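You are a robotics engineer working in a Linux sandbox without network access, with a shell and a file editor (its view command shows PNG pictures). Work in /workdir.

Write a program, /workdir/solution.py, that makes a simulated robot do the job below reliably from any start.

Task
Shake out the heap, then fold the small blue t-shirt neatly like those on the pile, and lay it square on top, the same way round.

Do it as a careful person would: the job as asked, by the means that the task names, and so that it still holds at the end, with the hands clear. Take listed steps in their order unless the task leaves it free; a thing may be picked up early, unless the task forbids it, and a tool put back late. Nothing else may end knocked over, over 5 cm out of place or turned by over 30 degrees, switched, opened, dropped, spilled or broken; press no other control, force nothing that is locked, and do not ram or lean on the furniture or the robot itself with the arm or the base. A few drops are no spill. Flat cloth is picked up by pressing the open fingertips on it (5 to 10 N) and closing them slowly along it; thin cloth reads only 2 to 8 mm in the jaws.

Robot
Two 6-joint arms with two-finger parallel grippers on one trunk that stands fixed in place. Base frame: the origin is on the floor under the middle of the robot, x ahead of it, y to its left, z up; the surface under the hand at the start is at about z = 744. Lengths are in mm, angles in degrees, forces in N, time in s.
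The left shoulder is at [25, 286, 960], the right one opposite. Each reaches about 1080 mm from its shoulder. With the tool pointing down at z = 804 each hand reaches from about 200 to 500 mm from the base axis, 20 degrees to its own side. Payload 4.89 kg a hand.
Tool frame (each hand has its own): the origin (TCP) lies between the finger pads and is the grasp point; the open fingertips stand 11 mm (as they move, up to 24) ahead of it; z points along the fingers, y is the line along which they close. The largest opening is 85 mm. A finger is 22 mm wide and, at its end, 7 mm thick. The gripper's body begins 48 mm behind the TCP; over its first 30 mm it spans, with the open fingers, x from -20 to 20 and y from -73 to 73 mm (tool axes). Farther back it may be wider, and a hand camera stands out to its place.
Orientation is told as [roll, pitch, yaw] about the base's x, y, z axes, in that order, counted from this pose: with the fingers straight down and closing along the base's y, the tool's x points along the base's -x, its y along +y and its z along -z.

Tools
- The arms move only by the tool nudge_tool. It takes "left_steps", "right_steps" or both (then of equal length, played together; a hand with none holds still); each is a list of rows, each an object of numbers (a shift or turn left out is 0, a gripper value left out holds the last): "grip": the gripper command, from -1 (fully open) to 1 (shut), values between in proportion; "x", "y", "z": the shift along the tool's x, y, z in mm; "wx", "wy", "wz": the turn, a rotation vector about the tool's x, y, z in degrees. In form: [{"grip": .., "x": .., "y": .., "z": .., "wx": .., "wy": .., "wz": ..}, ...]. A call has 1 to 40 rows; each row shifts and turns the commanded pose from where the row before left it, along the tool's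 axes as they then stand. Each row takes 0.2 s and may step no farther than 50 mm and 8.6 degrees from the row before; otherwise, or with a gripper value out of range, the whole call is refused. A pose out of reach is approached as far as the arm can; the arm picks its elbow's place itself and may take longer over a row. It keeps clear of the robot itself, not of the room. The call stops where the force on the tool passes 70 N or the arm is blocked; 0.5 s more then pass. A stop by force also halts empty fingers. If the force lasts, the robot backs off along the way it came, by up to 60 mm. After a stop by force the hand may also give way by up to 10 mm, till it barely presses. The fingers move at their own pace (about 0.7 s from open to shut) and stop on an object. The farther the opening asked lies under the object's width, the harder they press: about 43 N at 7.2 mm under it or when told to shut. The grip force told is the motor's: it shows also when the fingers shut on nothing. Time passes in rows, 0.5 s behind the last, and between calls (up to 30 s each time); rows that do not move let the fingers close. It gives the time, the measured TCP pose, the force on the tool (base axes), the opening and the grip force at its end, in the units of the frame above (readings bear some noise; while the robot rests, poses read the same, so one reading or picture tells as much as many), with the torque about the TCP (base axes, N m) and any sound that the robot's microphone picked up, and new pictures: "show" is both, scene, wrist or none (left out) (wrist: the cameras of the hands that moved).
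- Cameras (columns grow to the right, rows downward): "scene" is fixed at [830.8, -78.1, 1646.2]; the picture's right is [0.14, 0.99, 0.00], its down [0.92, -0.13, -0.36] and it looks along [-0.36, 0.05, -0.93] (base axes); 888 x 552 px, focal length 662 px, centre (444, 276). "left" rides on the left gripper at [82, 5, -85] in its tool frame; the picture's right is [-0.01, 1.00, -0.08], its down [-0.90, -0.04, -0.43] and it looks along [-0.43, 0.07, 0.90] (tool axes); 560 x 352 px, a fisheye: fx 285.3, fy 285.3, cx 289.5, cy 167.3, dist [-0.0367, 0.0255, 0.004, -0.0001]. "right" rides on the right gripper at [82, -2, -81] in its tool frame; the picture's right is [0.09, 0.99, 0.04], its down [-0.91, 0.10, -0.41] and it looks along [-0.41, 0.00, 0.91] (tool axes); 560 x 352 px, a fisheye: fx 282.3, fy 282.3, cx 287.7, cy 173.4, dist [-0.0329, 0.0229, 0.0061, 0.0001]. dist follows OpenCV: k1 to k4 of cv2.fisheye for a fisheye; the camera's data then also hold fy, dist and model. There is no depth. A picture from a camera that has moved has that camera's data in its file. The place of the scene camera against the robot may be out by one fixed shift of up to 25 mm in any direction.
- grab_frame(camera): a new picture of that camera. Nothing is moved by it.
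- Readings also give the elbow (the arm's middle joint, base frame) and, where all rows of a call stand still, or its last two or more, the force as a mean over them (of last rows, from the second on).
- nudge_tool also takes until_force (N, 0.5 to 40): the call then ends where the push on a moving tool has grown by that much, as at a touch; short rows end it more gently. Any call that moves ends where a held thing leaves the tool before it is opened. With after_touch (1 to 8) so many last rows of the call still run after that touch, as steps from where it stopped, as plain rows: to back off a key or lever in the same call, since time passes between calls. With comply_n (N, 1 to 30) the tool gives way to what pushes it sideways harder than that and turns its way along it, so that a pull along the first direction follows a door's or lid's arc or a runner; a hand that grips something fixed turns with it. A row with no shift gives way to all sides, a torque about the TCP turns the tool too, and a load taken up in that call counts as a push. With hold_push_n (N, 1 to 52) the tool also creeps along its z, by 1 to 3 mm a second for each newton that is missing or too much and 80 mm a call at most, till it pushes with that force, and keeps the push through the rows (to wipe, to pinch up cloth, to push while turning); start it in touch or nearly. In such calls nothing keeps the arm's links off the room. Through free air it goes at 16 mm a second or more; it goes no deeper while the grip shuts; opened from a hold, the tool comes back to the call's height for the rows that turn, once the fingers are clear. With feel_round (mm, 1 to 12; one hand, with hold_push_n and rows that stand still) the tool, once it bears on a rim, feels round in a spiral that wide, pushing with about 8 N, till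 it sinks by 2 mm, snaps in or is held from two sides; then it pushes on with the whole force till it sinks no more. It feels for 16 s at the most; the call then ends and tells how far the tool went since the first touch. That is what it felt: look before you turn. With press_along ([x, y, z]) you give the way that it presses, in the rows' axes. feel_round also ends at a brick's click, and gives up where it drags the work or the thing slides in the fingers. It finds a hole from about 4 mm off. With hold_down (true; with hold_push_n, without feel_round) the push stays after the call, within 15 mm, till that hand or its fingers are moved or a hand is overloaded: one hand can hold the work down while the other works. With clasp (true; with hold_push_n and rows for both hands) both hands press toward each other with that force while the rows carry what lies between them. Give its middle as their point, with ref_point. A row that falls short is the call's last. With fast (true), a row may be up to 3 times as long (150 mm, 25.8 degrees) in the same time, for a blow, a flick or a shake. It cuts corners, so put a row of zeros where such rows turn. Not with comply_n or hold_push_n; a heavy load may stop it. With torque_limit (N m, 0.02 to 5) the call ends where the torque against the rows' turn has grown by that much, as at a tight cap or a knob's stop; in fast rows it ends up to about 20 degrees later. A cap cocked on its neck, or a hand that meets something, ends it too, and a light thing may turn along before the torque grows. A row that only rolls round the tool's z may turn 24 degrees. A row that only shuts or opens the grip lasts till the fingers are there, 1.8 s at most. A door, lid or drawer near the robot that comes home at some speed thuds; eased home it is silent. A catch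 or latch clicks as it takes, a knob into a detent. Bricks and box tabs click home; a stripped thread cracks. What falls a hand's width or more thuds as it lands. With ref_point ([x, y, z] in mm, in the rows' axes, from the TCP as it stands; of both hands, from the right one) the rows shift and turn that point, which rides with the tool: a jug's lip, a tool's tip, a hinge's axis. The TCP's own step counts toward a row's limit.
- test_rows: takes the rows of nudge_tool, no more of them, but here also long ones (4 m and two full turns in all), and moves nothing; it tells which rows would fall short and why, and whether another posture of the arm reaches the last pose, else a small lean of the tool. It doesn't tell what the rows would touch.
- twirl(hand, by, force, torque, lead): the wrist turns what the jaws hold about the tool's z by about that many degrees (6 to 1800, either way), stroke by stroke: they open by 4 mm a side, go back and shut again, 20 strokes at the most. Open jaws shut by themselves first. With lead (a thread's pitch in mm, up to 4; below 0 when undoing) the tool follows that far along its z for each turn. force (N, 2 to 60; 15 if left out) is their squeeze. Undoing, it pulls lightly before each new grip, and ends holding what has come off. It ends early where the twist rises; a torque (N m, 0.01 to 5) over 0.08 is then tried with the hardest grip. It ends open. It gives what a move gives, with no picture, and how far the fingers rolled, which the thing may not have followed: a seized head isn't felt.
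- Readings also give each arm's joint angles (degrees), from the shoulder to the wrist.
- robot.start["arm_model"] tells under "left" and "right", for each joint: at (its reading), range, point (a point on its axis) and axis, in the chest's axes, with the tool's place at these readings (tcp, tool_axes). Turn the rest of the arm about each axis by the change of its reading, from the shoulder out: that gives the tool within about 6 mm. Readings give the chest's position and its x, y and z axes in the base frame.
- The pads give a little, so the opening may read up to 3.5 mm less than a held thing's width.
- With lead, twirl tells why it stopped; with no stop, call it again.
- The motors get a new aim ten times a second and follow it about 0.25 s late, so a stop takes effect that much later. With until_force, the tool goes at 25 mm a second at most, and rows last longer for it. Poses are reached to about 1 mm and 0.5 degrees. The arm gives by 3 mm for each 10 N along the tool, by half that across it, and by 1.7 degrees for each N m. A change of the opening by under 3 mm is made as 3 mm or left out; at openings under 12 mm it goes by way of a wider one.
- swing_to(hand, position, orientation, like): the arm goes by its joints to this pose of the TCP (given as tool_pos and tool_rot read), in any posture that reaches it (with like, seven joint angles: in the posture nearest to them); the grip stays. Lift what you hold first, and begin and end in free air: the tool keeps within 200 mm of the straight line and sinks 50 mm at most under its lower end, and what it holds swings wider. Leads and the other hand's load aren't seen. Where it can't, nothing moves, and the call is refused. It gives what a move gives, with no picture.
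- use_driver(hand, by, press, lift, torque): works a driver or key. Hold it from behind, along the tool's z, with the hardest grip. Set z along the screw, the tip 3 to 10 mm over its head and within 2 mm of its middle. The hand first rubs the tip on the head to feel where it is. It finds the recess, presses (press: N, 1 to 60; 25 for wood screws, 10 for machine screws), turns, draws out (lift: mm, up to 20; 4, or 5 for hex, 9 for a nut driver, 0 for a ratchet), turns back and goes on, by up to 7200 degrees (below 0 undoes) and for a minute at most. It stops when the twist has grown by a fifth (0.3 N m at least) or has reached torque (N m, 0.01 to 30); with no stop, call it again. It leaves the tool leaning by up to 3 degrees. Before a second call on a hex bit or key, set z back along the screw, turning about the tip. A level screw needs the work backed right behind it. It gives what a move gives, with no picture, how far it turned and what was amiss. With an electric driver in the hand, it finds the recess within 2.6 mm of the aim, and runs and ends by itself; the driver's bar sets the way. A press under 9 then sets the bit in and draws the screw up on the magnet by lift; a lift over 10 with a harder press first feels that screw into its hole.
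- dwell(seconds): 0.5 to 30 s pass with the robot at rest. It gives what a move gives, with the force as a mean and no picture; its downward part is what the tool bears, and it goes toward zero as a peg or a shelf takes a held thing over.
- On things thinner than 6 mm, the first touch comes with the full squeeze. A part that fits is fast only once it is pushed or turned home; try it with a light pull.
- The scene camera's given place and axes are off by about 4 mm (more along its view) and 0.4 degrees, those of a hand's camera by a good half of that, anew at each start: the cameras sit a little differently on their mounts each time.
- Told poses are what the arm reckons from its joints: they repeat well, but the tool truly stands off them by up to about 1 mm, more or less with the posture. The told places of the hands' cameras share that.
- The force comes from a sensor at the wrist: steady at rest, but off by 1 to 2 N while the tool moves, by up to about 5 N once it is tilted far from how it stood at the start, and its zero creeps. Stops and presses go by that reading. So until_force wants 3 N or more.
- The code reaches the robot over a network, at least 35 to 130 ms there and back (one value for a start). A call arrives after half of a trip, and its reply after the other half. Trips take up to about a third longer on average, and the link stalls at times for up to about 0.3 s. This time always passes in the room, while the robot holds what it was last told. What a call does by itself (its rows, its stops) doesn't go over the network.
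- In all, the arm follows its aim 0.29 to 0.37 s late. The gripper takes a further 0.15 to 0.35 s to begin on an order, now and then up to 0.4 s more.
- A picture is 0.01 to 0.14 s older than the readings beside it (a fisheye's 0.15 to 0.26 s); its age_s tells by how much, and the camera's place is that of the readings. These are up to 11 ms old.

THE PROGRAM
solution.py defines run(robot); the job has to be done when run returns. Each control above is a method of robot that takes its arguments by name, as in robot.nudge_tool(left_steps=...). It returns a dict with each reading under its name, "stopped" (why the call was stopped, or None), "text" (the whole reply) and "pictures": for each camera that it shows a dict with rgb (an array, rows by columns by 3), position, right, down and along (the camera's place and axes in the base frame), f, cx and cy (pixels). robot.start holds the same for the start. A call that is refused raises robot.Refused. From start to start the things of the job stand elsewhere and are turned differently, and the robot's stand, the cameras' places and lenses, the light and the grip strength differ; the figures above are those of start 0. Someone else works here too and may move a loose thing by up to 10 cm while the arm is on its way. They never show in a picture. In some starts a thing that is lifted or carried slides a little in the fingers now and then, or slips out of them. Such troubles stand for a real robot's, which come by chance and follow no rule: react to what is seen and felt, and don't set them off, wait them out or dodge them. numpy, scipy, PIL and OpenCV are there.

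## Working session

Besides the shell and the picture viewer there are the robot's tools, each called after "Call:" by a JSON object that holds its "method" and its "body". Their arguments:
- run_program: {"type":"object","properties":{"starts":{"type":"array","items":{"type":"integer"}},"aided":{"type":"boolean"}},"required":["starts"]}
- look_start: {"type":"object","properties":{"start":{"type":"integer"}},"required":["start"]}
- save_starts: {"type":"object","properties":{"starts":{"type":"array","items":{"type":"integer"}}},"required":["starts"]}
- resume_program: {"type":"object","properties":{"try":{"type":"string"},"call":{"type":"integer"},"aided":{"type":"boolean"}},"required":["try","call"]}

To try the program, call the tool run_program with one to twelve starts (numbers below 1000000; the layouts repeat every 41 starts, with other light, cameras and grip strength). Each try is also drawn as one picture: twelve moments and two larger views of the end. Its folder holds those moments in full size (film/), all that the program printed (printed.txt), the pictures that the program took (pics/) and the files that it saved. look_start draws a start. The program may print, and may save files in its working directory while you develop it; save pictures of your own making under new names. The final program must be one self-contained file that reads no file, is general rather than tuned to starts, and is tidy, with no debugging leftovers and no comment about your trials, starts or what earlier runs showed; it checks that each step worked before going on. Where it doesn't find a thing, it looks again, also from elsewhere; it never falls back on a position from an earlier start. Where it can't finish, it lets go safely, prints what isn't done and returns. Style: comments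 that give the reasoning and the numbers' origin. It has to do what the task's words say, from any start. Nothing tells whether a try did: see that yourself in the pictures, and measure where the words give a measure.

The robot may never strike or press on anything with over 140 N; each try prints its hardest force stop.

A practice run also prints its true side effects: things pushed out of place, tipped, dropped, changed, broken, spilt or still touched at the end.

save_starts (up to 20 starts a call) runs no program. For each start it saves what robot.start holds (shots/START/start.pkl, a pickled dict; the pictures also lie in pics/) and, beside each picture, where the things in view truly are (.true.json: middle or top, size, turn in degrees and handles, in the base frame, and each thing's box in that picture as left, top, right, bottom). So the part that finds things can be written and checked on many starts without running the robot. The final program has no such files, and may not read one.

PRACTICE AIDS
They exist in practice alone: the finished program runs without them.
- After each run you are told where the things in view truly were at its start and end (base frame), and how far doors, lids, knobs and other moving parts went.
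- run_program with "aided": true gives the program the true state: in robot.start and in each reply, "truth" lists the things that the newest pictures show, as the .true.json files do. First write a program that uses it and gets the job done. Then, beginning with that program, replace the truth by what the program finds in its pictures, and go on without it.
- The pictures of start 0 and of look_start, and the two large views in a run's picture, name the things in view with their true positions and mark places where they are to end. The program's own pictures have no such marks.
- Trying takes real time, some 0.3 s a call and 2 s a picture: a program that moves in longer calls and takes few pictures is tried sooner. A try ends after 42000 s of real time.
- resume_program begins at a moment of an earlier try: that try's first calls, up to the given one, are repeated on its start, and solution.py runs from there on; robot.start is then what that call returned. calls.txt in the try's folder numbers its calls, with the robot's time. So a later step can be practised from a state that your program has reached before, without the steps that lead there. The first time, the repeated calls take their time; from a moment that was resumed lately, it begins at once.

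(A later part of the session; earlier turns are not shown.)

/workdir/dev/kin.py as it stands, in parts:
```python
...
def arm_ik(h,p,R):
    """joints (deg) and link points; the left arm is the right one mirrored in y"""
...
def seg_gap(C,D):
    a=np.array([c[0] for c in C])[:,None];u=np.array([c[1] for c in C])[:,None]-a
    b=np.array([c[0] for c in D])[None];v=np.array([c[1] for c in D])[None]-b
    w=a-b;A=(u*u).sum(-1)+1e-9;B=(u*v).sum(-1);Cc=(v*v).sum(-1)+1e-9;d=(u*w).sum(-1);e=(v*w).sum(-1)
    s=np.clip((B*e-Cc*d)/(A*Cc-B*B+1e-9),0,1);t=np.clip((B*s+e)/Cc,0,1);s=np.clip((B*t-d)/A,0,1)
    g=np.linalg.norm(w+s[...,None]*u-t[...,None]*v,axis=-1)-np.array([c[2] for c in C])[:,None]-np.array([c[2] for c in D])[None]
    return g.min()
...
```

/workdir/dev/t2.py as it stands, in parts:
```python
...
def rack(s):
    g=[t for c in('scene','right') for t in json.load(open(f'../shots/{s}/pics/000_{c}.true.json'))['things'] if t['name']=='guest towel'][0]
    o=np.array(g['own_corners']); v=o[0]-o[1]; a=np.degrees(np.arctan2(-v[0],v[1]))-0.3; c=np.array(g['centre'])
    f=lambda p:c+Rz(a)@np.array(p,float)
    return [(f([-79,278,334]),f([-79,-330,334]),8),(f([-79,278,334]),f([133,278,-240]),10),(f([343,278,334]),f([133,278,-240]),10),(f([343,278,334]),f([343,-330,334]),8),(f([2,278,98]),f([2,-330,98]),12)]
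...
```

```bash
cd /workdir; python3 -c "
import pickle
for pl,pr,r in pickle.load(open('runs/005_start1/tests.pkl','rb'))[:12]: print(str(r)[:420])"
```

```text
{'stopped': None, 'text': 'right hand would fall short: row 24, 25, 26, 27, 28, 29, 30, 31, 32, 33, 34, 35, 36, 37, 38, 39, 40 (row 24: the arm would meet the other arm; short by 15.0 mm and 4.0 degrees; no clear posture reaches the last pose from here; it does with the tool turned by [26.0, 11.0, 11.0] degrees about the base axes)', 'right hand would fall short': 'row 24, 25, 26, 27, 28, 29, 30, 31, 32, 33, 34, 35, 
{'stopped': None, 'text': "left hand would fall short: row 10, 11, 12, 13, 14, 15, 16, 17, 18, 19, 20, 21, 22, 23, 24, 25, 26, 27, 28, 29, 30, 31, 32, 33, 34, 35, 36, 37, 38, 39, 40 (row 10: the arm would meet the robot's body; short by 5.0 mm and 1.0 degrees; no clear posture reaches the last pose from here; it does with the tool turned by [-11.0, 11.0, -1.0] degrees about the base axes)", 'left hand would fall shor
{'stopped': None, 'text': 'every row is in reach', 'every row is in reach': '', 'truth': [{'name': 'small blue t-shirt', 'centre': [713.0, 82.0, 774.0], 'corners': [[815.0, 2.0, 751.0], [811.0, 124.0, 763.0], [619.0, 119.0, 784.0], [631.0, 0.0, 749.0]], 'top_z': 843.0, 'own_corners': [[785.0, 93.0, 746.0], [751.0, 104.0, 746.0], [665.0, 23.0, 745.0], [791.0, 13.0, 745.0]], 'lies_open': 0.22, 'neck': [709.0, 59.0, 746
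{'stopped': None, 'text': 'every row is in reach', 'every row is in reach': '', 'truth': [{'name': 'small blue t-shirt', 'centre': [713.0, 82.0, 774.0], 'corners': [[815.0, 2.0, 751.0], [811.0, 124.0, 763.0], [619.0, 119.0, 784.0], [631.0, 0.0, 749.0]], 'top_z': 843.0, 'own_corners': [[785.0, 93.0, 746.0], [751.0, 104.0, 746.0], [665.0, 23.0, 745.0], [791.0, 13.0, 745.0]], 'lies_open': 0.22, 'neck': [709.0, 59.0, 746
{'stopped': None, 'text': 'every row is in reach', 'every row is in reach': '', 'truth': [{'name': 'small blue t-shirt', 'centre': [713.0, 82.0, 774.0], 'corners': [[815.0, 2.0, 751.0], [811.0, 124.0, 763.0], [619.0, 119.0, 784.0], [631.0, 0.0, 749.0]], 'top_z': 843.0, 'own_corners': [[785.0, 93.0, 746.0], [751.0, 104.0, 746.0], [665.0, 23.0, 745.0], [791.0, 13.0, 745.0]], 'lies_open': 0.22, 'neck': [709.0, 59.0, 746
{'stopped': None, 'text': 'right hand would fall short: row 34, 35, 36, 37, 38, 39, 40 (row 34: the arm would meet the other arm; short by 11.0 mm and 2.0 degrees; another posture of the arm reaches the last pose)', 'right hand would fall short': 'row 34, 35, 36, 37, 38, 39, 40 (row 34: the arm would meet the other arm; short by 11.0 mm and 2.0 degrees; another posture of the arm reaches the last pose)', 'truth': [{'
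{'stopped': None, 'text': 'every row is in reach', 'every row is in reach': '', 'truth': [{'name': 'small blue t-shirt', 'centre': [713.0, 82.0, 774.0], 'corners': [[815.0, 2.0, 751.0], [811.0, 124.0, 763.0], [619.0, 119.0, 784.0], [631.0, 0.0, 749.0]], 'top_z': 843.0, 'own_corners': [[785.0, 93.0, 746.0], [751.0, 104.0, 746.0], [665.0, 23.0, 745.0], [791.0, 13.0, 745.0]], 'lies_open': 0.22, 'neck': [709.0, 59.0, 746
{'stopped': None, 'text': "left hand would fall short: row 10, 11, 12, 13, 14, 15, 16, 17, 18, 19, 20, 21, 22, 23, 24, 25, 26, 27, 28, 29, 30, 31, 32, 33, 34, 35, 36, 37, 38, 39, 40 (row 10: the arm would meet the robot's body; short by 53.0 mm and 13.0 degrees; another posture of the arm reaches the last pose)\nright hand would fall short: row 36, 37, 38 (row 36: the arm would meet the other arm; short by 4.0 mm and
{'stopped': None, 'text': 'right hand would fall short: row 23, 24, 25, 26, 27, 28, 29, 30, 31, 32, 33, 34, 35, 36, 37, 38, 39, 40 (row 23: the arm would meet the other arm; short by 7.0 mm and 2.0 degrees; another posture of the arm reaches the last pose)', 'right hand would fall short': 'row 23, 24, 25, 26, 27, 28, 29, 30, 31, 32, 33, 34, 35, 36, 37, 38, 39, 40 (row 23: the arm would meet the other arm; short by 7.
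{'stopped': None, 'text': 'every row is in reach', 'every row is in reach': '', 'truth': [{'name': 'small blue t-shirt', 'centre': [713.0, 82.0, 774.0], 'corners': [[815.0, 2.0, 751.0], [811.0, 124.0, 763.0], [619.0, 119.0, 784.0], [631.0, 0.0, 749.0]], 'top_z': 843.0, 'own_corners': [[785.0, 93.0, 746.0], [751.0, 104.0, 746.0], [665.0, 23.0, 745.0], [791.0, 13.0, 745.0]], 'lies_open': 0.22, 'neck': [709.0, 59.0, 746
{'stopped': None, 'text': 'every row is in reach', 'every row is in reach': '', 'truth': [{'name': 'small blue t-shirt', 'centre': [713.0, 82.0, 774.0], 'corners': [[815.0, 2.0, 751.0], [811.0, 124.0, 763.0], [619.0, 119.0, 784.0], [631.0, 0.0, 749.0]], 'top_z': 843.0, 'own_corners': [[785.0, 93.0, 746.0], [751.0, 104.0, 746.0], [665.0, 23.0, 745.0], [791.0, 13.0, 745.0]], 'lies_open': 0.22, 'neck': [709.0, 59.0, 746
{'stopped': None, 'text': 'right hand would fall short: row 31, 32, 33, 34, 35, 36, 37, 38, 39, 40 (row 31: the arm would meet the other arm; short by 4.0 mm and 0.0 degrees; another posture of the arm reaches the last pose)', 'right hand would fall short': 'row 31, 32, 33, 34, 35, 36, 37, 38, 39, 40 (row 31: the arm would meet the other arm; short by 4.0 mm and 0.0 degrees; another posture of the arm reaches the las
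```

```bash
cd /workdir/dev; cat > t3.py <<'EOF'
from geo import *
exec(open('kin.py').read())
import pickle,re,collections
names='base sh upper elbow fore w1 w2 tool jaws fing cam'.split()
T=pickle.load(open('../runs/005_start1/tests.pkl','rb'))+pickle.load(open('../runs/005_start2/tests.pkl','rb'))
def pair(A,B):
    G=np.array([[seg_gap([a],[b]) for b in B] for a in A]); i,j=np.unravel_index(G.argmin(),G.shape); return round(G.min()),i,j
cnt=collections.Counter(); ok=[]; hit=collections.defaultdict(list); body=[]
for pl,pr,r in T:
    m=re.findall(r'(left|right) hand would fall short: [^(]*\(row (\d+): ([^;]*); short by ([\d.]+)',r['text'])
    if not m:
        ok.append(pair(arm_ik('left',*pl[-1])[1],arm_ik('right',*pr[-1])[1])); continue
    h,row,why,sh=m[0]; row=int(row)-1; cnt[h,why]+=1
    L,R=arm_ik('left',*pl[row]),arm_ik('right',*pr[row])
    if not L or not R: continue
    if 'other arm' in why and h=='right':
        g,i,j=pair(L[1],R[1]); g0=pair(L[1],arm_ik('right',*pr[row-1])[1])[0]; hit[names[i],names[j]].append((g0,g))
    elif 'other arm' not in why:
        K=L if h=='left' else R; P=(pl if h=='left' else pr)[row]
        g,i,j=pair(K[1][:3],K[1][5:]); g2,i2,j2=pair(K[1][4:5],K[1][7:])
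        body.append((h,why[-18:],sh,P[0].round().tolist(),K[0].round().tolist(),g,names[i],names[5+j],g2,names[7+j2]))
print(cnt)
for k,v in hit.items(): print(k,v)
print([(g,names[i],names[j]) for g,i,j in sorted(ok)[:12]])
for x in body[:25]: print(x)
EOF
python3 t3.py
```

```text
Counter({('right', 'the arm would meet the other arm'): 113, ('left', "the arm would meet the robot's body"): 15, ('left', 'joint 6 at its end (1 is at the shoulder)'): 10, ('left', 'the arm would meet the other arm'): 1})
('upper', 'cam') [(23, 11), (1, -5), (3, -15), (-1, -16), (17, 12), (53, 43), (2, -14), (7, -12), (-10, -15), (-2, -15), (23, 19), (22, 13)]
('elbow', 'tool') [(32, 23), (39, 26), (32, 20), (45, 38), (25, 15), (24, 11), (34, 30), (32, 24), (35, 19), (27, 18), (28, 16), (43, 33), (51, 39), (52, 38), (40, 25), (50, 40), (41, 29), (31, 25), (32, 18), (20, 9), (42, 35), (38, 22), (50, 39), (32, 22)]
('fore', 'tool') [(24, 15), (0, -10), (6, -3)]
('w2', 'cam') [(-4, -17), (12, -2), (1, -14), (-3, -11), (-9, -21), (-5, -7)]
('upper', 'jaws') [(45, 29), (42, 31), (44, 34), (30, 26), (11, 6), (6, -5)]
('upper', 'tool') [(27, 13), (3, -6), (18, 11), (38, 30), (26, 8), (42, 33), (30, 24), (6, -3), (4, -5), (39, 33)]
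('w2', 'tool') [(-2, -18), (7, -1), (2, -3), (3, -6), (0, -11), (2, 6), (2, -5), (1, -11)]
('tool', 'tool') [(1, -12), (4, -3), (2, -16), (-8, -18), (2, -11), (10, -8), (-8, -12), (-45, -37)]
('elbow', 'cam') [(48, 32)]
('tool', 'jaws') [(38, 25), (2, -11), (-34, -36), (6, -1)]
('jaws', 'tool') [(9, -8), (9, 6), (-25, -29), (-4, -15), (7, -3), (14, 1), (-46, -58)]
('cam', 'tool') [(-16, -25), (-25, -32), (-31, -28), (-2, -16), (-18, -24), (-9, -19)]
('sh', 'cam') [(-1, -1), (22, 0), (35, 11)]
('w2', 'jaws') [(18, 9), (24, 12), (6, -8), (12, -3)]
('jaws', 'jaws') [(-17, -27)]
('tool', 'cam') [(-11, -19)]
('w2', 'fing') [(22, 12), (14, 6), (18, 20)]
('jaws', 'cam') [(-47, -45)]
('w2', 'w1') [(33, 20)]
('sh', 'jaws') [(8, 2), (39, 31)]
('elbow', 'jaws') [(57, 49)]
('cam', 'cam') [(6, -11)]
[(-20, 'tool', 'jaws'), (-15, 'jaws', 'cam'), (-14, 'cam', 'cam'), (-12, 'tool', 'cam'), (-3, 'fore', 'tool'), (7, 'upper', 'w2'), (7, 'tool', 'tool'), (11, 'w2', 'tool'), (12, 'w2', 'tool'), (12, 'tool', 'tool'), (16, 'tool', 'cam'), (17, 'w2', 'tool')]
('left', "t the robot's body", '5.0', [261.0, 384.0, 799.0], [-41.0, -14.0, 157.0, 119.0, 84.0, 2.0], 10, 'sh', 'cam', 75, 'tool')
('left', "t the robot's body", '53.0', [278.0, 357.0, 790.0], [-29.0, -22.0, 167.0, 143.0, 84.0, 98.0], -18, 'upper', 'w2', 75, 'tool')
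('left', "t the robot's body", '44.0', [234.0, 394.0, 786.0], [-35.0, -23.0, 165.0, 131.0, 93.0, -100.0], -4, 'upper', 'w2', 76, 'tool')
('left', 's at the shoulder)', '11.0', [349.0, 532.0, 880.0], [-54.0, -23.0, 151.0, 132.0, 82.0, 178.0], 83, 'upper', 'w2', 75, 'tool')
('left', 's at the shoulder)', '4.0', [679.0, 619.0, 1110.0], [-45.0, 11.0, 94.0, 110.0, 47.0, 175.0], 282, 'upper', 'w2', 66, 'tool')
('left', 's at the shoulder)', '11.0', [296.0, 623.0, 904.0], [-73.0, -24.0, 146.0, 122.0, 82.0, 179.0], 113, 'upper', 'w2', 75, 'tool')
('left', 's at the shoulder)', '5.0', [560.0, 540.0, 900.0], [-32.0, 7.0, 125.0, 144.0, 83.0, 180.0], 210, 'upper', 'w2', 75, 'tool')
('left', 's at the shoulder)', '40.0', [322.0, 675.0, 776.0], [-72.0, 10.0, 150.0, 163.0, 81.0, 168.0], 89, 'upper', 'w2', 74, 'tool')
('left', 's at the shoulder)', '30.0', [455.0, 663.0, 811.0], [-48.0, 15.0, 130.0, 146.0, 90.0, 169.0], 193, 'upper', 'w2', 76, 'tool')
('left', "t the robot's body", '8.0', [360.0, 466.0, 814.0], [-25.0, -0.0, 161.0, 176.0, 101.0, 22.0], 17, 'sh', 'w2', 74, 'tool')
('left', "t the robot's body", '24.0', [330.0, 462.0, 950.0], [-30.0, -52.0, 162.0, 146.0, 98.0, 17.0], 12, 'upper', 'w2', 75, 'tool')
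('left', "t the robot's body", '34.0', [294.0, 445.0, 801.0], [-73.0, -29.0, 165.0, 118.0, 70.0, 30.0], -4, 'upper', 'w2', 71, 'tool')
('left', 's at the shoulder)', '16.0', [394.0, 543.0, 966.0], [-73.0, -35.0, 147.0, 112.0, 52.0, 170.0], 105, 'upper', 'w2', 67, 'tool')
('left', "t the robot's body", '18.0', [263.0, 381.0, 1108.0], [-45.0, -53.0, 123.0, 67.0, 81.0, -20.0], 116, 'sh', 'fing', 74, 'tool')
('left', "t the robot's body", '20.0', [362.0, 335.0, 869.0], [-6.0, -19.0, 161.0, 166.0, 94.0, 61.0], 15, 'sh', 'w2', 75, 'tool')
('left', "t the robot's body", '8.0', [306.0, 422.0, 958.0], [-16.0, -55.0, 159.0, 135.0, 106.0, -84.0], 31, 'upper', 'w2', 72, 'tool')
('left', 's at the shoulder)', '17.0', [402.0, 680.0, 1009.0], [-67.0, -17.0, 129.0, 120.0, 71.0, 172.0], 196, 'upper', 'w2', 72, 'tool')
('left', 's at the shoulder)', '23.0', [387.0, 563.0, 822.0], [-74.0, -1.0, 155.0, 145.0, 55.0, 172.0], 54, 'upper', 'w2', 68, 'tool')
('left', "t the robot's body", '34.0', [248.0, 481.0, 849.0], [-61.0, -49.0, 161.0, 113.0, 90.0, 20.0], -19, 'sh', 'cam', 76, 'tool')
('left', "t the robot's body", '25.0', [269.0, 393.0, 854.0], [-28.0, -45.0, 162.0, 122.0, 93.0, -125.0], 18, 'upper', 'w2', 76, 'tool')
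('left', "t the robot's body", '8.0', [244.0, 528.0, 829.0], [-73.0, -28.0, 158.0, 120.0, 88.0, -5.0], 7, 'sh', 'cam', 76, 'tool')
('left', 's at the shoulder)', '24.0', [714.0, 687.0, 894.0], [-39.0, 45.0, 62.0, 84.0, 72.0, 170.0], 282, 'upper', 'w2', 72, 'tool')
('left', "t the robot's body", '28.0', [262.0, 208.0, 779.0], [10.0, -0.0, 160.0, 161.0, 80.0, -84.0], 20, 'sh', 'w2', 74, 'tool')
('left', "t the robot's body", '31.0', [279.0, 473.0, 826.0], [-55.0, -36.0, 164.0, 129.0, 87.0, -74.0], 5, 'upper', 'w2', 75, 'tool')
('left', "t the robot's body", '24.0', [364.0, 469.0, 774.0], [-37.0, 10.0, 163.0, 185.0, 88.0, 45.0], 3, 'sh', 'w2', 74, 'tool')
```

```bash
mkdir -p /workdir/src; cd /workdir/src; cat > a_geo.py <<'EOF'
import itertools

import cv2
import numpy as np
from scipy import ndimage as ndi
from scipy.spatial import cKDTree
from scipy.spatial.transform import Rotation

HANDS = ("left", "right")
LEFT, RIGHT = 0, 1
DOWN = np.diag([-1.0, 1.0, -1.0])  # tool axes at roll = pitch = yaw = 0
UP = np.array([0.0, 0.0, 1.0])


class Trouble(Exception):
    """A step did not work; the caller looks again and decides anew."""


# ---------------------------------------------------------------- geometry

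def norm(v):
    return np.linalg.norm(v, axis=-1)


def dot(a, b):
    return np.einsum("...i,...i->...", a, b)


def unit(v):
    v = np.asarray(v, float)
    return v / np.maximum(norm(v), 1e-9)[..., None]


def heading(v):
    return float(np.degrees(np.arctan2(v[1], v[0])))


def toward(degrees):
    return np.array([np.cos(np.radians(degrees)), np.sin(np.radians(degrees))])


def wrap(degrees):
    return (degrees + 180.0) % 360.0 - 180.0


def turned(points, degrees):
    """Points (2D or 3D) turned about the vertical through the origin."""
    c, s = toward(degrees)
    out = np.array(points, float)
    out[..., :2] = out[..., :2] @ np.array([[c, s], [-s, c]])
    return out


def project(cam, points):
    """Pixels of base-frame points; what lies behind the lens lands far outside."""
    d = np.asarray(points, float) - cam["position"]
    x, y, z = (d @ np.asarray(cam[k]) for k in ("right", "down", "along"))
    r = np.maximum(np.hypot(x, y), 1e-9)
    angle = np.arctan2(r, z)
    if cam.get("model") == "fisheye":
        bent = angle * np.polyval([*cam["dist"][::-1], 1.0], angle ** 2)
    else:
        bent = np.tan(np.minimum(angle, 1.45))
    scale = np.where(angle < 1.45, bent, 50.0) / r
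    return np.stack([cam["cx"] + cam["f"] * x * scale,
                     cam["cy"] + cam.get("fy", cam["f"]) * y * scale], -1)


def sample(image, pixels):
    """Image values at a 2D array of pixels, zero outside the picture."""
    pixels = pixels.astype(np.float32)
    return cv2.remap(image, pixels[..., 0], pixels[..., 1], cv2.INTER_LINEAR)


EOF
cat > b_arm.py <<'EOF'
# ---------------------------------------------------------------- the arms
# A hand's pose is six numbers: the place of the shut fingertips, the lean of the
# fingers toward x and y (degrees), and the spin about the vertical.

TIP = 24.0  # shut fingertips ahead of the TCP
# Link sizes from robot.start["arm_model"]; the left arm mirrors the right one.
ARM_BASE = np.array([60.0, -420.0, 960.0])
UPPER_ARM, FOREARM, SHOULDER_OUT, WRIST_OUT, WRIST, HAND = 425.0, 392.0, 138.0, 134.0, 100.0, 242.3
# Capsules: foot, shoulder, upper arm, elbow, forearm, two wrist housings, gripper,
# knuckles, fingers, camera. They touch about where test_rows says that the links meet.
LINK_RADII = np.array([65.0, 62, 50, 62, 42, 44, 44, 44, 24, 14, 26])


def tool_axes(pose):
    flat = np.reshape(pose, (-1, 6))
    lean = Rotation.from_rotvec(flat[:, [4, 3, 5]] * [1, -1, 0], degrees=True)
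    spin = Rotation.from_rotvec(flat[:, 5:] * UP, degrees=True)
    return ((lean * spin).as_matrix() @ DOWN).reshape(np.shape(pose)[:-1] + (3, 3))


def pose_of(tcp, axes, spin_near):
    z = axes[:, 2]
    lean = unit(z[:2]) * np.degrees(np.arccos(np.clip(-z[2], -1, 1)))
    rest = DOWN @ tool_axes([0, 0, 0, *lean, 0]).T @ axes @ DOWN
    return np.array([*(tcp + TIP * z), *lean, spin_near + wrap(heading(rest[:, 0]) - spin_near)])


def posture(hand, poses):
    """Inverse kinematics, elbow up. Gives the capsules' ends (n, 11, 2, 3) and the
    room left to each limit of the arm (mm or degrees, negative when past it)."""
    mirror = np.array([1.0, 1.0 if hand == RIGHT else -1.0, 1.0])
    x, y, z = np.moveaxis(tool_axes(poses), -1, 0) * mirror
    tcp = poses[:, :3] * mirror - TIP * z
    head = tcp - HAND * z
    out = head - ARM_BASE
    radius = norm(out[:, :2])
    pan = np.arctan2(out[:, 1], out[:, 0]) - np.arcsin(np.minimum(WRIST_OUT / radius, 1))
    ahead = np.stack([np.cos(pan), np.sin(pan), 0 * pan], -1)
    side = np.cross(UP, ahead)
    link = unit(np.cross(z, side))
    wrist2 = head - WRIST * link
    wrist1 = wrist2 - WRIST_OUT * side
    far, high = dot(wrist1 - ARM_BASE, ahead), wrist1[:, 2] - ARM_BASE[2]
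    reach = np.hypot(far, high)
    bend = np.arccos(np.clip((reach ** 2 - UPPER_ARM ** 2 - FOREARM ** 2)
                             / (2 * UPPER_ARM * FOREARM), -1, 1))
    lift = np.arctan2(far, high) - np.arctan2(FOREARM * np.sin(bend),
                                              UPPER_ARM + FOREARM * np.cos(bend))
    base = ARM_BASE + 0 * tcp
    elbow = base + UPPER_ARM * (np.sin(lift)[:, None] * ahead + np.cos(lift)[:, None] * UP)
    pitch = np.degrees(lift + bend + np.arctan2(link[:, 2], dot(link, ahead)))
    swing = np.degrees(np.arcsin(dot(z, side)))
    about = np.degrees(pan) - mirror[1] * poses[:, 5]
    roll = about + wrap(np.degrees(np.arctan2(dot(np.cross(x, link), z), -dot(link, x))) - about)
    ends = np.array([
        (base - 150 * UP, base), (base, base + 180 * side),
        (base + SHOULDER_OUT * side, elbow + SHOULDER_OUT * side), (elbow + 180 * side, elbow),
        (elbow, wrist1), (wrist1 - 12 * side, wrist2), (wrist2 - 20 * link, head),
        (head - 20 * z, tcp - 110 * z), (tcp - 60 * z - 45 * y, tcp - 60 * z + 45 * y),
        (tcp - 50 * z, tcp + 10 * z), (tcp - 95 * z - 45 * x, tcp - 92 * z + 84 * x)])
    room = np.stack([806 - reach, reach - 215, radius - 230, pitch + 55, 260 - pitch,
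                     65 - abs(swing), 168 - abs(roll), np.degrees(lift) + 40], -1)
    return np.moveaxis(ends, 2, 0) * mirror, room


def gaps(ends_a, radii_a, ends_b, radii_b):
    """For each capsule of a, its distance to the nearest capsule of b."""
    a, b = ends_a[..., :, None, :, :], ends_b[..., None, :, :, :]
    u, v = a[..., 1, :] - a[..., 0, :], b[..., 1, :] - b[..., 0, :]
    w = a[..., 0, :] - b[..., 0, :]
    uu, uv, vv, uw, vw = dot(u, u), dot(u, v), dot(v, v), dot(u, w), dot(v, w)
    s = np.clip((uv * vw - vv * uw) / (uu * vv - uv ** 2 + 1e-6), 0, 1)
    t = np.clip((uv * s + vw) / vv, 0, 1)
    s = np.clip((uv * t - uw) / uu, 0, 1)
    return (norm(w + s[..., None] * u - t[..., None] * v) - radii_b).min(-1) - radii_a


class Planner:
    """Bends a two-handed path until both arms keep clear of each other and the room."""

    FIXED = 1e3  # weight of a number that must stay as given

    def __init__(self, table):
        self.table = table
        self.bars = np.zeros((0, 2, 3))

    def shortfall(self, path):
        """By how much each margin is missed at each of the (n, 2, 6) poses."""
        arms = [posture(hand, path[:, hand]) for hand in (LEFT, RIGHT)]
        room = [gaps(arms[LEFT][0][:, 1:], LINK_RADII[1:], arms[RIGHT][0][:, 3:], LINK_RADII[3:]) - 22]
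        for ends, limits in arms:
            over = ends[:, [5, 7, 8, 10], :, 2].min(-1) - LINK_RADII[[5, 7, 8, 10]] - self.table
            room += [limits, over - [70, 45, 12, 35],
                     gaps(ends[:, 6:], LINK_RADII[6:], ends[:, :3], LINK_RADII[:3]) - 40]
            if len(self.bars):
                room.append(gaps(ends[:, 3:], LINK_RADII[3:], self.bars, 10.0) - 40)
        return np.maximum(-np.concatenate(room, -1), 0)

    def refine(self, path, wish, weight):
        """Damped least squares on: distance from the wish, unevenness, missed margins.
        Gives the path, its cost and the largest shortfall."""
        n = len(path)
        free = (weight < self.FIXED).ravel()
        steps = np.diff(np.eye(n), axis=0)
        even = np.kron(steps.T @ steps, np.diag(np.tile([0.04, 0.04, 0.04, 0.3, 0.3, 0.2], 2) ** 2))
        pull = np.where(free, weight.ravel(), 0) ** 2

        def cost(x, short):
            return (short ** 2).sum() + x.ravel() @ even @ x.ravel() + pull @ (x - wish).ravel() ** 2

        short, damping = self.shortfall(path), 0.003
        now = cost(path, short)
        nudges = 0.05 * np.eye(12).reshape(12, 1, 2, 6)
        for _ in range(40):
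            slope = (self.shortfall((path + nudges).reshape(-1, 2, 6)).reshape(12, n, -1) - short) / 0.05
            hessian = even + np.diag(pull)
            for i in range(n):
                hessian[12 * i:12 * i + 12, 12 * i:12 * i + 12] += slope[:, i] @ slope[:, i].T
            gradient = dot(slope, short).T.ravel() + even @ path.ravel() + pull * (path - wish).ravel()
            hessian, step, gain = hessian[np.ix_(free, free)], np.zeros(12 * n), 0.0
            while gain <= 0 and damping < 1e3:
                step[free] = np.linalg.solve(hessian + damping * np.eye(free.sum()), -gradient[free])
                trial = path + step.reshape(path.shape)
                trial_short = self.shortfall(trial)
                gain = now - cost(trial, trial_short)
                damping *= 0.3 if gain > 0 else 5
            if gain > 0:
                path, short, now = trial, trial_short, now - gain
            if gain < 0.002 * now and (short.max() < 3 or gain < 0.0005 * now):
                break
        return path, now, short.max()


EOF
cd ../dev; cat > t4.py <<'EOF'
exec(open('../src/a_geo.py').read()+open('../src/b_arm.py').read())
import pickle,re,time
T=pickle.load(open('../runs/005_start1/tests.pkl','rb'))+pickle.load(open('../runs/005_start2/tests.pkl','rb'))
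def gap(L,R):
    a=posture(0,pose_of(*L,0)[None])[0];b=posture(1,pose_of(*R,50)[None])[0]
    return gaps(a,LINK_RADII,b,LINK_RADII).min()
ok=[];hit=[];P=Planner(0);oth=[]
for pl,pr,r in T:
    m=re.findall(r'(left|right) hand would fall short: [^(]*\(row (\d+): ([^;]*); short by ([\d.]+)',r['text'])
    if not m: ok.append(gap(pl[-1],pr[-1]));continue
    h,row,why,sh=m[0];row=int(row)-1
    if 'other arm' in why: hit.append(gap(pl[row],pr[row]))
    else: oth.append(P.shortfall(np.array([[pose_of(*pl[row],0),pose_of(*pr[row],50)]])).max())
print(np.sort(ok)[:15].round(),np.sort(hit)[-15:].round(),np.sort(oth).round())
p,R=T[3][0][-1]; q=pose_of(p,R,0); print(abs(tool_axes(q)-R).max())
X=np.tile(np.array([[pose_of(*pl[row],0),pose_of(*pr[row],50)]]),(260,1,1));t=time.time();P.shortfall(X);print(time.time()-t)
EOF
python3 t4.py; env | grep -i thread
```

```text
Traceback (most recent call last):
  File "/workdir/dev/t4.py", line 13, in <module>
    else: oth.append(P.shortfall(np.array([[pose_of(*pl[row],0),pose_of(*pr[row],50)]])).max())
                     ~~~~~~~~~~~^^^^^^^^^^^^^^^^^^^^^^^^^^^^^^^^^^^^^^^^^^^^^^^^^^^^^^^^
  File "<string>", line 171, in shortfall
ValueError: all the input array dimensions except for the concatenation axis must match exactly, but along dimension 0, the array at index 0 has size 1 and the array at index 2 has size 4
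```

```bash
cd /workdir/dev; python3 - <<'EOF'
s=open('../src/b_arm.py').read()
s=s.replace("over = ends[:, [5, 7, 8, 10], :, 2].min(-1) - LINK_RADII[[5, 7, 8, 10]] - self.table","over = (ends[..., 2].min(-1) - LINK_RADII - self.table)[:, [5, 7, 8, 10]]")
open('../src/b_arm.py','w').write(s)
EOF
python3 t4.py
```

```text
[-16. -14. -14. -12.   2.   3.   7.   8.   9.  10.  11.  11.  12.  12.
  15.] [13. 13. 14. 14. 15. 15. 17. 18. 21. 23. 27. 28. 29. 31. 33.] [ 12.  13.  14.  17.  20.  22.  22.  23.  24.  37.  46.  49.  54.  64.
  72.  74.  77.  77.  81.  83.  88.  93. 103. 105. 115.]
1.1102230246251565e-16
0.004480600357055664
```

```bash
cd /workdir/src; sed -i 's/LINK_RADII\[3:\]) - 22\]/LINK_RADII[3:]) - 30]/' b_arm.py; cat > d_room.py <<'EOF'
# ---------------------------------------------------------------- the airer

# Its bars about the crossing of the side that faces the table (z from the table top),
# triangulated from pictures: two slanted poles, two top rails, two middle rails.
AIRER = np.array([[[0, 0, -22], [-211, 0, 553]], [[0, 0, -22], [211, 0, 553]],
                  [[-211, 0, 553], [-211, -600, 553]], [[211, 0, 553], [211, -600, 553]],
                  [[-128, 0, 318], [-128, -600, 318]], [[128, 0, 318], [128, -600, 318]]], float)


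def find_airer(cams, table):
    """Places the airer's bars where all pictures show thin white lines."""
    lines = []
    for cam in cams:
        pale = cv2.GaussianBlur(cam["rgb"].min(-1).astype(np.float32), (0, 0), 1.0)
        lines.append(np.minimum(cv2.morphologyEx(pale, cv2.MORPH_TOPHAT, np.ones((21, 21))), 70))
    shares = np.linspace(0.05, 1, 16)[:, None]
    marks = np.concatenate([a + (b - a) * shares * (1 if i < 2 else 0.2)  # washing hides the rails
                            for i, (a, b) in enumerate(AIRER[:4])])
    best = np.array([650.0, -170.0, 0.0])
    for span, step, blur in ((200, 10, 4.0), (16, 4, 1.5)):
        shifts = np.arange(-span, span + 1.0, step)
        places = np.array([(best[0] + x, best[1] + y, table) for x in shifts for y in shifts])
        images = [cv2.GaussianBlur(line, (0, 0), blur) for line in lines]
        yaws = best[2] + np.linspace(-1, 1, 9) * (2 + span / 20)
        scores = np.array([sum(sample(image, project(cam, places[:, None] + turned(marks, yaw))).mean(1)
                               for image, cam in zip(images, cams)) for yaw in yaws])
        i, j = np.unravel_index(scores.argmax(), scores.shape)
        best = np.array([*places[j, :2], yaws[i]])
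    return turned(AIRER, best[2]) + [best[0], best[1], table], scores.max()


EOF
cd ../dev; cat > t5.py <<'EOF'
from t2 import rack
exec(''.join(open('../src/'+f).read() for f in['a_geo.py','b_arm.py','d_room.py']))
import pickle,time
for s in range(20):
    d=pickle.load(open(f'../shots/{s}/start.pkl','rb'));K=rack(s);t=time.time()
    B,sc=find_airer(list(d['pictures'].values()),K[0][0][2]-553)
    print(s,(B[0,1]-K[0][0]).round(),(B[1,1]-K[2][0]).round(),round(sc),round(time.time()-t,2))
EOF
python3 t5.py
```

```text
0 [-15. -29.   0.] [-14. -23.   0.] 44 0.23
1 [  7. -30.   0.] [ 6. -4.  0.] 48 0.23
2 [-11. -16.   0.] [-13. -28.   0.] 48 0.22
3 [ -8. -12.   0.] [-8. -4.  0.] 50 0.21
4 [-22. -19.   0.] [-22. -45.   0.] 43 0.21
5 [-2. -9.  0.] [ -1. -30.   0.] 49 0.2
6 [-11. -26.   0.] [-11. -17.   0.] 43 0.2
7 [ 25. -27.   0.] [ 25. -25.   0.] 50 0.22
8 [  6. -47.   0.] [-2.  8.  0.] 49 0.21
9 [-3. -9.  0.] [ -3. -15.   0.] 51 0.23
10 [-17.  -6.   0.] [-17.   0.   0.] 49 0.22
11 [-12. -19.   0.] [-12. -27.   0.] 50 0.21
12 [ 23. -23.   0.] [ 23. -18.   0.] 55 0.21
13 [-19. -24.   0.] [-17.   2.   0.] 30 0.22
14 [-3. -4.  0.] [-3.  2.  0.] 49 0.23
15 [39. -4.  0.] [ 36. -54.   0.] 47 0.23
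16 [-1.  3.  0.] [-1.  3.  0.] 61 0.23
17 [ -3. -11.   0.] [ -4. -30.   0.] 39 0.21
18 [ -3. -45.   0.] [ -3. -18.   0.] 55 0.22
19 [ 17. -16.   0.] [ 17. -30.   0.] 43 0.21
```

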